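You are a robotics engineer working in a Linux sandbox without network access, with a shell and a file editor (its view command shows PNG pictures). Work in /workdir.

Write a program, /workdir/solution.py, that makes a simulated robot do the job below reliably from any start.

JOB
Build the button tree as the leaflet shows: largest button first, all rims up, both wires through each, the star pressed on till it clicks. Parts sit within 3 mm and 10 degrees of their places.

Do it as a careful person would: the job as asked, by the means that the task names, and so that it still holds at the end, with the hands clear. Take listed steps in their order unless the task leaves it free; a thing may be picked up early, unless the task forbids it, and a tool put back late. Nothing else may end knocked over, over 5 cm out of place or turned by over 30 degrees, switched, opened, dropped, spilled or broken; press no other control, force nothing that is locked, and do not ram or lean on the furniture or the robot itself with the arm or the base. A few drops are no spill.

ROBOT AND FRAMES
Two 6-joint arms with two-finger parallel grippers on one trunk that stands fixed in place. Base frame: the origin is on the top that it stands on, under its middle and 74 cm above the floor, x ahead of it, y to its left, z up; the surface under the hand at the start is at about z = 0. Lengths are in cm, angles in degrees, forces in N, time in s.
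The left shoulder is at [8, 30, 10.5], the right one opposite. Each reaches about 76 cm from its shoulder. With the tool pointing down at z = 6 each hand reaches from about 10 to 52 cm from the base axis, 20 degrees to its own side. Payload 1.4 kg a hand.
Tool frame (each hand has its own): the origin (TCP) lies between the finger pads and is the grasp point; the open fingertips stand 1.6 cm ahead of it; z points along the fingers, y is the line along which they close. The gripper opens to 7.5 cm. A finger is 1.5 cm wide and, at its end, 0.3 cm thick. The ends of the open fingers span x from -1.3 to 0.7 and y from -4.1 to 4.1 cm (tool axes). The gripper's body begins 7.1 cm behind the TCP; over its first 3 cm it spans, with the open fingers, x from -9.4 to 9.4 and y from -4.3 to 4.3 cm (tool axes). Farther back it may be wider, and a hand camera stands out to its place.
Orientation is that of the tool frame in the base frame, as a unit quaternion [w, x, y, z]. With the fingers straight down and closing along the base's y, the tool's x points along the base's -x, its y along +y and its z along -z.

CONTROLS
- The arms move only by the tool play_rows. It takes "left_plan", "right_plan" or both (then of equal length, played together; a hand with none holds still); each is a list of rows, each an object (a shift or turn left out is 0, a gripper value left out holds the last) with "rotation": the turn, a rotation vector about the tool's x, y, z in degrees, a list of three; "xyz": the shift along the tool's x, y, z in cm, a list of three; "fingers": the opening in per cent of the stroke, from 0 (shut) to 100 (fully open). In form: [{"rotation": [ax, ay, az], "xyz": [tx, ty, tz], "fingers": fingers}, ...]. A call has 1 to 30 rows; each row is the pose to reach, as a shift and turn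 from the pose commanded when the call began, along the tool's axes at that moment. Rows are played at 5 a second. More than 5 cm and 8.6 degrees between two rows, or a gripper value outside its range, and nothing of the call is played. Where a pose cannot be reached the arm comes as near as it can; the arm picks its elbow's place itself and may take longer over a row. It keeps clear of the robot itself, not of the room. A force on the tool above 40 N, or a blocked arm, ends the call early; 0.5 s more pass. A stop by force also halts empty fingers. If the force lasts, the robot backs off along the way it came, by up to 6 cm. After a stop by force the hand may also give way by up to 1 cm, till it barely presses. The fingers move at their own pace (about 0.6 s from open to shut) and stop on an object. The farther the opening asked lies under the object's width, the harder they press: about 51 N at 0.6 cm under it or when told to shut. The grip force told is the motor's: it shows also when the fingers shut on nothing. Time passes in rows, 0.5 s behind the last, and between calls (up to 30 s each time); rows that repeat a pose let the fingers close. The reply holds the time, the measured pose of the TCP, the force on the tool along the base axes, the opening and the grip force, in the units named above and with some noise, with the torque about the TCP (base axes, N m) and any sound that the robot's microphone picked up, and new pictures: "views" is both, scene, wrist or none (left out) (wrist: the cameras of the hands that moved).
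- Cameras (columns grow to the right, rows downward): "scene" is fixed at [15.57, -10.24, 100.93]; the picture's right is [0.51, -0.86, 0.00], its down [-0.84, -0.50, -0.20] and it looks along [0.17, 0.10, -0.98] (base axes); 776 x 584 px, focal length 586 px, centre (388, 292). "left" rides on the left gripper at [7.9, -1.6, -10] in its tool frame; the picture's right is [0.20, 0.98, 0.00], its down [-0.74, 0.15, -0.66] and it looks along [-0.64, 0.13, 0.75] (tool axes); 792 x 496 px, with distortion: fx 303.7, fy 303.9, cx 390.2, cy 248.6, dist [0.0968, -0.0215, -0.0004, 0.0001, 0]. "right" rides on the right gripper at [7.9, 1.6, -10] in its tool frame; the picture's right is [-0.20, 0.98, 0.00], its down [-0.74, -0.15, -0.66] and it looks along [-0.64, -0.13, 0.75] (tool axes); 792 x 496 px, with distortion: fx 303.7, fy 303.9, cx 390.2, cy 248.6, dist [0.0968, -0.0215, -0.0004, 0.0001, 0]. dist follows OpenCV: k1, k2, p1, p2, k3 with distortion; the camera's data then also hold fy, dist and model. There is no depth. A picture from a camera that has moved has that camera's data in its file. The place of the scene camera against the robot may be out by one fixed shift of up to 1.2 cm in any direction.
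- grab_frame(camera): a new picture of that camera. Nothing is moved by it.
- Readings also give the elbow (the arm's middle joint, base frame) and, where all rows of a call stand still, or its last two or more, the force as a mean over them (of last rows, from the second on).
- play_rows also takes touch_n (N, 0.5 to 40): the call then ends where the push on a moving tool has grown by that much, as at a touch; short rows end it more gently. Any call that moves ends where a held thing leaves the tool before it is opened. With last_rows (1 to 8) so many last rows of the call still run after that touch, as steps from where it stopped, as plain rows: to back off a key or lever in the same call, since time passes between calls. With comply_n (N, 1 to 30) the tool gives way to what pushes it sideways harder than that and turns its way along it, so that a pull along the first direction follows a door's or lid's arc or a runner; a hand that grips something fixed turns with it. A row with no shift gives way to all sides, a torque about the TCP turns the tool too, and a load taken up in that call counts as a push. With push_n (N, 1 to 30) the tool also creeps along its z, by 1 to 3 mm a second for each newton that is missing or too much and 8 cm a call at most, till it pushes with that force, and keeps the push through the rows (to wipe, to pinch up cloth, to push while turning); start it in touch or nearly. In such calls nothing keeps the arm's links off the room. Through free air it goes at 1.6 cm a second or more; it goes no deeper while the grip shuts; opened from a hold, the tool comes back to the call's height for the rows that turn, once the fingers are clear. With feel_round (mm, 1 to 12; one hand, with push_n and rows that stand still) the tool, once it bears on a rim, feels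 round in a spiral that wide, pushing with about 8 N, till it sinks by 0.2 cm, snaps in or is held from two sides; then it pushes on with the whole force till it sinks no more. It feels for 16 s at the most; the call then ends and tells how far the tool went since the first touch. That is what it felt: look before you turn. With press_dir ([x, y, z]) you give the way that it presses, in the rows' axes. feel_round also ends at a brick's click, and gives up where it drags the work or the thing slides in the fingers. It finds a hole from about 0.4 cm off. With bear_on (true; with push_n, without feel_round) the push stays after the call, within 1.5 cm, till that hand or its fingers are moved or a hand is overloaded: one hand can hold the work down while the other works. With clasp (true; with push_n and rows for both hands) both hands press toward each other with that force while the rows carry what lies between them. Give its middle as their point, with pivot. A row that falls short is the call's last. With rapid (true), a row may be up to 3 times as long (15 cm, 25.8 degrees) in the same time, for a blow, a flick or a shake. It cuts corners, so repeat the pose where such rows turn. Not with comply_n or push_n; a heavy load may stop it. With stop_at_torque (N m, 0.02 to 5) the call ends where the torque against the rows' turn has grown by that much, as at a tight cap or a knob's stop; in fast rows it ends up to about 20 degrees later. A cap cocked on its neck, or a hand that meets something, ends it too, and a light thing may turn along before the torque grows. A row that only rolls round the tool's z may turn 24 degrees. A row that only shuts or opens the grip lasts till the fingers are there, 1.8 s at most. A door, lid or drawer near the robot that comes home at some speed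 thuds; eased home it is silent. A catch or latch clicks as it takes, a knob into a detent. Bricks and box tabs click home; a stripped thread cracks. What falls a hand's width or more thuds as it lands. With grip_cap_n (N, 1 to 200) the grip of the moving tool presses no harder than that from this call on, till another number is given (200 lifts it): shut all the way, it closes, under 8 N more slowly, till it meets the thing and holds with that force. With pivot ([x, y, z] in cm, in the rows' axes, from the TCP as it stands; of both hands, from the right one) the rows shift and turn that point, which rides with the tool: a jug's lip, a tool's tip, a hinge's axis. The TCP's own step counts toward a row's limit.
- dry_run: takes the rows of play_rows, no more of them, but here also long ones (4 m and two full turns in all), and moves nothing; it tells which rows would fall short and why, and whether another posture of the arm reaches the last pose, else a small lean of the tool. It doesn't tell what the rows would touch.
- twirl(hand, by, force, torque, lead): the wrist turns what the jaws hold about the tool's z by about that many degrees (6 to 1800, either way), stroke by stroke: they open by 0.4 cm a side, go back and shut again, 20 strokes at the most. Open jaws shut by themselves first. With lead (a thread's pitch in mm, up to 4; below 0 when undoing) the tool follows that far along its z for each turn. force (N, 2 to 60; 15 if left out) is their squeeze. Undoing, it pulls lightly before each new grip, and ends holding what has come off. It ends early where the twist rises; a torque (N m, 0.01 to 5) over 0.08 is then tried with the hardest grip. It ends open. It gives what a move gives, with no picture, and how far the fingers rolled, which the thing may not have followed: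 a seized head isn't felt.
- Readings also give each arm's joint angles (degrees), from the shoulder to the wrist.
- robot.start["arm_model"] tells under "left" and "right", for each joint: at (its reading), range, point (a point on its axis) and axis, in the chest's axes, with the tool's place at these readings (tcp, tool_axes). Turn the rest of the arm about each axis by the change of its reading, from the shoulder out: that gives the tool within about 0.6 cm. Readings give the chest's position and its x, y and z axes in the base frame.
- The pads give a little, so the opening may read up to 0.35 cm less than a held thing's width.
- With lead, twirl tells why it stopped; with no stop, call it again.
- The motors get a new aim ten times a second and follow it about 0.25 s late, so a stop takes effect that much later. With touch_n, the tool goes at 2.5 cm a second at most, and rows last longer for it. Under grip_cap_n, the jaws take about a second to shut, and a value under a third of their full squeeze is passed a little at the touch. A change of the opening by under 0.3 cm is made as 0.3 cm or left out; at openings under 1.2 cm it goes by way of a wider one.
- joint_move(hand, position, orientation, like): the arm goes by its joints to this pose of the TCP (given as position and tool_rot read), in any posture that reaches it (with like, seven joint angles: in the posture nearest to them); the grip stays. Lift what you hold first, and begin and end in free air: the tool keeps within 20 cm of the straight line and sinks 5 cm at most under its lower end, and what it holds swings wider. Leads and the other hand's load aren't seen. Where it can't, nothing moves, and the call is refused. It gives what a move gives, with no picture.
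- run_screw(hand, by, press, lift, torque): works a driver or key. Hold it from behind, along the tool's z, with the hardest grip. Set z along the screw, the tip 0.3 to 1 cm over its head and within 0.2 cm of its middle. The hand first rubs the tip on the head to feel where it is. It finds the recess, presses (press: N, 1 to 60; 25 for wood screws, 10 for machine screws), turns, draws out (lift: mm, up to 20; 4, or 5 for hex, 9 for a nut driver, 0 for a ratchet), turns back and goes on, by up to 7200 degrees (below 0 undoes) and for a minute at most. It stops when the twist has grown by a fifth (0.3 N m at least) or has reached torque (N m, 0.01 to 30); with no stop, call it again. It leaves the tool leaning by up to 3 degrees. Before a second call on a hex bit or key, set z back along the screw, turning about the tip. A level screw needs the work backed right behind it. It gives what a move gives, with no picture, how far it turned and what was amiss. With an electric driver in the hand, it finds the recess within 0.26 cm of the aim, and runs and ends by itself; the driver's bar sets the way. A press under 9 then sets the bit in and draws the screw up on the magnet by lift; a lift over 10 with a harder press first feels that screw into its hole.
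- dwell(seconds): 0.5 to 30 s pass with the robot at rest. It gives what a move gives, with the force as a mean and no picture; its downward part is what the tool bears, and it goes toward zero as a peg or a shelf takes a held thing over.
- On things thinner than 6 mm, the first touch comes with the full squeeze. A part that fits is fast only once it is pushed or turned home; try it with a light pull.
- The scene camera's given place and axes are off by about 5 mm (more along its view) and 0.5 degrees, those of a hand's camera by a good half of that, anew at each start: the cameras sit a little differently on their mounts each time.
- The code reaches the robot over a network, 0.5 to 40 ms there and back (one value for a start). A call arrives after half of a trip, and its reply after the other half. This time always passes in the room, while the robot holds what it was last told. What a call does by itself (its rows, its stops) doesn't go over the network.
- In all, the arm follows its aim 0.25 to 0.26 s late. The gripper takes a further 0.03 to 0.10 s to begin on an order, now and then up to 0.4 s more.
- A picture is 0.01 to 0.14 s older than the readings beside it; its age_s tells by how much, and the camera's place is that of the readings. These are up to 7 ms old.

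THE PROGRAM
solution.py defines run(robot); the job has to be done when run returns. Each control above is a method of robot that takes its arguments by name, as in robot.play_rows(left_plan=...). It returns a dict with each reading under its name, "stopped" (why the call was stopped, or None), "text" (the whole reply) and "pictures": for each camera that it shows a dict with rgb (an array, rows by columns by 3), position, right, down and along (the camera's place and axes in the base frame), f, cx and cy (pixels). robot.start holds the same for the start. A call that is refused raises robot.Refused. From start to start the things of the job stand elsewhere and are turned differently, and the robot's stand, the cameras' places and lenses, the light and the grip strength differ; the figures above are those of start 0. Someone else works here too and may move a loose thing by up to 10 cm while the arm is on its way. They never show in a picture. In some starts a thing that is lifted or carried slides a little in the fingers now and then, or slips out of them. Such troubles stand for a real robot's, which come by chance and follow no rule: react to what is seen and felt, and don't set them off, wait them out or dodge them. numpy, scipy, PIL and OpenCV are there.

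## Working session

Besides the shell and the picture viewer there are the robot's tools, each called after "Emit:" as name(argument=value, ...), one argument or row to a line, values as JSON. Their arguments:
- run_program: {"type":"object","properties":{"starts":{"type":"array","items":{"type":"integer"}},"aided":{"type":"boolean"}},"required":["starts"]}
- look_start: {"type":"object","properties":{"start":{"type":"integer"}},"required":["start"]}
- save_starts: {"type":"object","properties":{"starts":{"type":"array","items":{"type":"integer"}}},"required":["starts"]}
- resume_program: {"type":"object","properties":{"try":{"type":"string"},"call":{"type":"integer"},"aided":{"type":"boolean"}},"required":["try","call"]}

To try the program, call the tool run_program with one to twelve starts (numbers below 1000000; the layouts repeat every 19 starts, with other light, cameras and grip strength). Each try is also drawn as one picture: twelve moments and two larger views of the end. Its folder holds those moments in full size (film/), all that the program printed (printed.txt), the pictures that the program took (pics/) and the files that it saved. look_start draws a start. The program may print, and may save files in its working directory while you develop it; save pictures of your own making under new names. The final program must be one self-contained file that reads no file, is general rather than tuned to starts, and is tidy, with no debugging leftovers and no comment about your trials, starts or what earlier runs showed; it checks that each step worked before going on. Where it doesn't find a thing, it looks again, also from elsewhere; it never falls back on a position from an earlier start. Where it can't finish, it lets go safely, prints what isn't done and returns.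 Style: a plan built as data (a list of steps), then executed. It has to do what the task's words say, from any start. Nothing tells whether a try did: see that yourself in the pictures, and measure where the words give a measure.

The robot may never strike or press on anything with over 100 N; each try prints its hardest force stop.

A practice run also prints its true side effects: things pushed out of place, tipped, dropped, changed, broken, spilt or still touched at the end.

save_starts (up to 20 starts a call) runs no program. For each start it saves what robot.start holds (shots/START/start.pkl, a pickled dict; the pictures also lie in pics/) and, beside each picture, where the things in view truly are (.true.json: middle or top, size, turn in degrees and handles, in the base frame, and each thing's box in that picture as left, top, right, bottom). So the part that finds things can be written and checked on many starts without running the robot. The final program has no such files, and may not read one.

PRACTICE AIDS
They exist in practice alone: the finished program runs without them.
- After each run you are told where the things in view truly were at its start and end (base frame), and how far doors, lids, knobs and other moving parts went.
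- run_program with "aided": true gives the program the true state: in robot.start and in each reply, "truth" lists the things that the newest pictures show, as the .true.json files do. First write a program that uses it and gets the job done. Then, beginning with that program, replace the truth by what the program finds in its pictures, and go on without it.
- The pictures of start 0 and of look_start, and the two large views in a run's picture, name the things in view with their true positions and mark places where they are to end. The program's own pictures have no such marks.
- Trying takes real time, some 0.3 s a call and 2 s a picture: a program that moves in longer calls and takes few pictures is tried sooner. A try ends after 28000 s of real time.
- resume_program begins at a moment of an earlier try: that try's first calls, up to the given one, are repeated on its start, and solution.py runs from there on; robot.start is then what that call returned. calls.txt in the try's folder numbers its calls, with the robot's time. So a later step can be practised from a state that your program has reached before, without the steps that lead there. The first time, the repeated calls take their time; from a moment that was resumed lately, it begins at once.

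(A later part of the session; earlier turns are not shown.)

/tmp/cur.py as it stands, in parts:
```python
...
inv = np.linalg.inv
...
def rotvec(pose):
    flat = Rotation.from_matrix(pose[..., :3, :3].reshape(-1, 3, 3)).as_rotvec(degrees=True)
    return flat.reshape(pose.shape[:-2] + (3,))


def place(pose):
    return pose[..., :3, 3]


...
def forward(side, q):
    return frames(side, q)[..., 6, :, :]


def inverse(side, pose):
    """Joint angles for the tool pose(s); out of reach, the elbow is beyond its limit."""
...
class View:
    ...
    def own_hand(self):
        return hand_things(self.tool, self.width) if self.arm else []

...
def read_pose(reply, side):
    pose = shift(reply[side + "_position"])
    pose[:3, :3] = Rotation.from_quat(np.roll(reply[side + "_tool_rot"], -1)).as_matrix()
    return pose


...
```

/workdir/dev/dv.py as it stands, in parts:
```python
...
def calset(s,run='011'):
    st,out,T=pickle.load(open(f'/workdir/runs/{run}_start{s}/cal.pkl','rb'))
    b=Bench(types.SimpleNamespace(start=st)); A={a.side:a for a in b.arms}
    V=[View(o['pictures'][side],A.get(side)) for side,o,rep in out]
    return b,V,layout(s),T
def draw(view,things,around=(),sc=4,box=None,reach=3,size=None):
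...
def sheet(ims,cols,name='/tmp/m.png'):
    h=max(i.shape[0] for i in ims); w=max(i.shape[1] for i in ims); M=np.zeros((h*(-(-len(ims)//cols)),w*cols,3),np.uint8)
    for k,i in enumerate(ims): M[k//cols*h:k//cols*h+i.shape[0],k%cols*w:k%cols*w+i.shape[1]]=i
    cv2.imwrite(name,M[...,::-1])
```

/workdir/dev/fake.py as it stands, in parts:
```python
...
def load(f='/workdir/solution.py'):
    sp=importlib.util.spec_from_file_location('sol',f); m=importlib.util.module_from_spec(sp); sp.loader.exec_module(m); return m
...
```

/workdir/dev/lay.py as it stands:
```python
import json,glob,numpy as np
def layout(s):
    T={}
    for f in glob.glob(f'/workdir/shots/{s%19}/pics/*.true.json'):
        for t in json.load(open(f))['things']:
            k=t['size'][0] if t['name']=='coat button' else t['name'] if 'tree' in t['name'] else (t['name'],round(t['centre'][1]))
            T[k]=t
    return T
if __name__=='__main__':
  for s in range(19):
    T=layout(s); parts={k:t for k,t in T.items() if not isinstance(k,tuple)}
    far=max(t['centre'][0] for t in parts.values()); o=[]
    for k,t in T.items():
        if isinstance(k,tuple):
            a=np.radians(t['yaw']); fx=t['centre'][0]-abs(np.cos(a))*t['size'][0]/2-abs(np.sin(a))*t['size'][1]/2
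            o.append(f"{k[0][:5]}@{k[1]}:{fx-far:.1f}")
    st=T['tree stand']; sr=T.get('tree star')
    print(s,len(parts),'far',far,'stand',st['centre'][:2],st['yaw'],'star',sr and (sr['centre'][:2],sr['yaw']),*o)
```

```bash
cd /workdir/dev && cat > /tmp/a.py <<'E'
import sys; sys.path.insert(0,'/workdir/dev')
from dv import *
st,out,T=pickle.load(open(f'/workdir/runs/011_start0/cal.pkl','rb'))
side,o,rep=out[2]
np.set_printoptions(precision=5)
print({k:v for k,v in o['pictures'][side].items() if k!='rgb'}); print([k for k in o]); print({k:v for k,v in rep.items() if k.startswith(side) or k=='text'})
np.set_printoptions(precision=2)
b,V,_,_=calset(0)
for v,(side,o,rep) in list(zip(V,out))[1:8]:
    q=inverse(side,read_pose(rep,side)); d=inv(forward(side,q))@forward(side,v.read)
    print(v.read-q,10*place(d),rotvec(d),q,np.array(rep[side+'_joint angles']))
for p in range(3):
    R=[]
    for s in range(3):
        L=pickle.load(open(f'/workdir/runs/012_start{s}/walk.pkl','rb'))[p]
        pa=place(forward('right',L[:,:6])); pq=place(forward('right',L[:,6:12]))
        k=np.arange(9,110,10); R.append(np.c_[pq[k]-pq[k-1],pa[k-1]-pa[k-2],(pa-pq)[k-1]-(pa-pq).mean(0)])
    R=np.vstack(R); x=np.linalg.lstsq(R[:,3:],R[:,:3],rcond=None)[0]; print(x.T,10*(R[:,:3]-R[:,3:]@x).std(0))
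E
python3 /tmp/a.py
```

```text
{'position': array([ 9.39, 26.67, 22.77]), 'right': array([ 0.9824, -0.1865,  0.0088]), 'down': array([-0.0927, -0.4463,  0.8901]), 'along': array([-0.1621, -0.8752, -0.4557]), 'f': 303.7, 'cx': 390.2, 'cy': 248.6, 'fy': 303.9, 'dist': array([ 0.0968, -0.0215, -0.0004,  0.0001,  0.    ]), 'model': 'radial', 'age_s': 0.022}
['stopped', 'text', 'taken', 'truth', 'pictures']
{'text': "t: 11.6\nleft_position: [7.39, 15.68, 16.46]\nleft_tool_rot: [0.138, 0.816, 0.546, -0.129]\nleft_wrist_force: [0.3, -0.1, -1.0]\nleft_wrist_torque: [-0.03, -0.04, 0.03]\nleft_width: 7.5\nleft_grasp_force: 0.0\nleft_joint angles: [86.5, -37.9, 0.0, 120.7, 76.0, 85.3, -25.1]\nleft_elbow: [5.1, 44.2, 31.33]\nright_position: [27.08, -35.72, 20.91]\nright_tool_rot: [0.236, 0.132, 0.962, -0.031]\nright_wrist_force: [0.8, 0.8, 0.4]\nright_wrist_torque: [0.01, 0.04, -0.03]\nright_width: 7.5\nright_grasp_force: 0.0\nright_joint angles: [-15.3, -23.9, 0.0, 105.2, 71.1, 90.0, 0.4]\nright_elbow: [-2.41, -27.69, 34.59]\nleft joints allow a turn about the tool's z of: [100.0, -180.0]\nchest position: [-0.0, 0.0, 10.5]\nchest axes: [[1.0, 0.0, 0.0], [0.0, 1.0, 0.0], [0.0, 0.0, 1.0]]", 'left_position': [7.39, 15.68, 16.46], 'left_tool_rot': [0.138, 0.816, 0.546, -0.129], 'left_wrist_force': [0.3, -0.1, -1.0], 'left_wrist_torque': [-0.03, -0.04, 0.03], 'left_width': 7.5, 'left_grasp_force': 0.0, 'left_joint angles': [86.5, -37.9, 0.0, 120.7, 76.0, 85.3, -25.1], 'left_elbow': [5.1, 44.2, 31.33], "left joints allow a turn about the tool's z of": [100.0, -180.0]}
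[ 0.05 -0.06  0.08 -0.    0.01  0.09] [0.37 0.26 0.12] [-0.02  0.02  0.04] [-30.49 -19.51  22.98  73.97  -4.63   1.85] [ 30.5 -19.5   0.  113.   74.   85.4  -1.9]
[-0.06 -0.1   0.07 -0.08 -0.02  0.08] [-0.13 -0.12  0.1 ] [-0.01 -0.12  0.14] [-86.39 -37.88  30.61  75.99  -4.75  25.14] [ 86.5 -37.9   0.  120.7  76.   85.3 -25.1]
[ 0.17  0.02  0.05 -0.01 -0.2   0.26] [0.1  0.07 0.14] [ 0.04 -0.14  0.09] [-59.27 -35.78  49.52  55.46 -26.2   67.31] [ 59.2 -35.7   0.  139.5  55.6  63.7 -67.5]
[ 0.02  0.01 -0.    0.01 -0.08  0.06] [-0.16  0.07  0.04] [-0.02 -0.08  0.04] [-14.93 -11.69  26.08  73.58 -28.1  108.84] [  15.   -11.7    0.   116.    73.6   62.  -108.8]
[ 0.07 -0.08  0.15 -0.11 -0.03 -0.  ] [0.37 0.14 0.05] [-0.04 -0.06 -0.06] [-35.25  17.25 -12.86  81.23 -17.79  54.4 ] [ 35.3  17.2   0.   77.2  81.2  72.3 -54.3]
[ 0.01 -0.1   0.16 -0.16  0.01  0.05] [-0.    0.06  0.28] [ 0.05 -0.08  0.03] [-73.54  -9.89   4.09  81.46   8.9  -40.98] [73.5 -9.9  0.  94.1 81.4 98.9 40.9]
[-0.05  0.01 -0.01  0.03  0.05 -0.05] [ 0.01 -0.   -0.05] [-0.01 -0.02 -0.  ] [-105.94  -42.55   33.7    66.05   34.83  -59.55] [105.9 -42.5   0.  123.6  66.1 124.8  59.5]
[[ 0.09  0.07 -0.05  0.08 -0.06 -0.01]
 [ 0.04  0.1   0.02 -0.04  0.05 -0.03]
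 [ 0.   -0.01  0.05  0.06 -0.02  0.04]] [0.27 0.27 0.28]
[[ 0.09 -0.02  0.06  0.06  0.02  0.15]
 [-0.02  0.01  0.01 -0.07  0.12  0.02]
 [ 0.07  0.06  0.12 -0.05  0.01  0.06]] [0.21 0.24 0.27]
[[ 0.05  0.04 -0.01  0.04 -0.05  0.04]
 [ 0.04  0.06  0.   -0.01  0.12 -0.04]
 [ 0.09  0.08  0.06 -0.13 -0.12  0.13]] [0.11 0.18 0.31]
```

```bash
cd /workdir/dev
cat > /tmp/a.py <<'E'
import sys; sys.path.insert(0,'/workdir/dev')
from dv import *
ims=[]
for s in (0,3,5):
    b,V,T,_=calset(s)
    for vs in (V[:8],V[8:16]):
        v=vs[0]; v.image=np.percentile([w.image for w in vs],80,axis=0).astype(np.float32); H=v.own_hand(); v.own_hand=lambda:[]
        ims.append(draw(v,H[1:],box=(230,170,560,350),sc=2.4))
sheet(ims,2)
E
python3 /tmp/a.py
```

```text
(no output)
```

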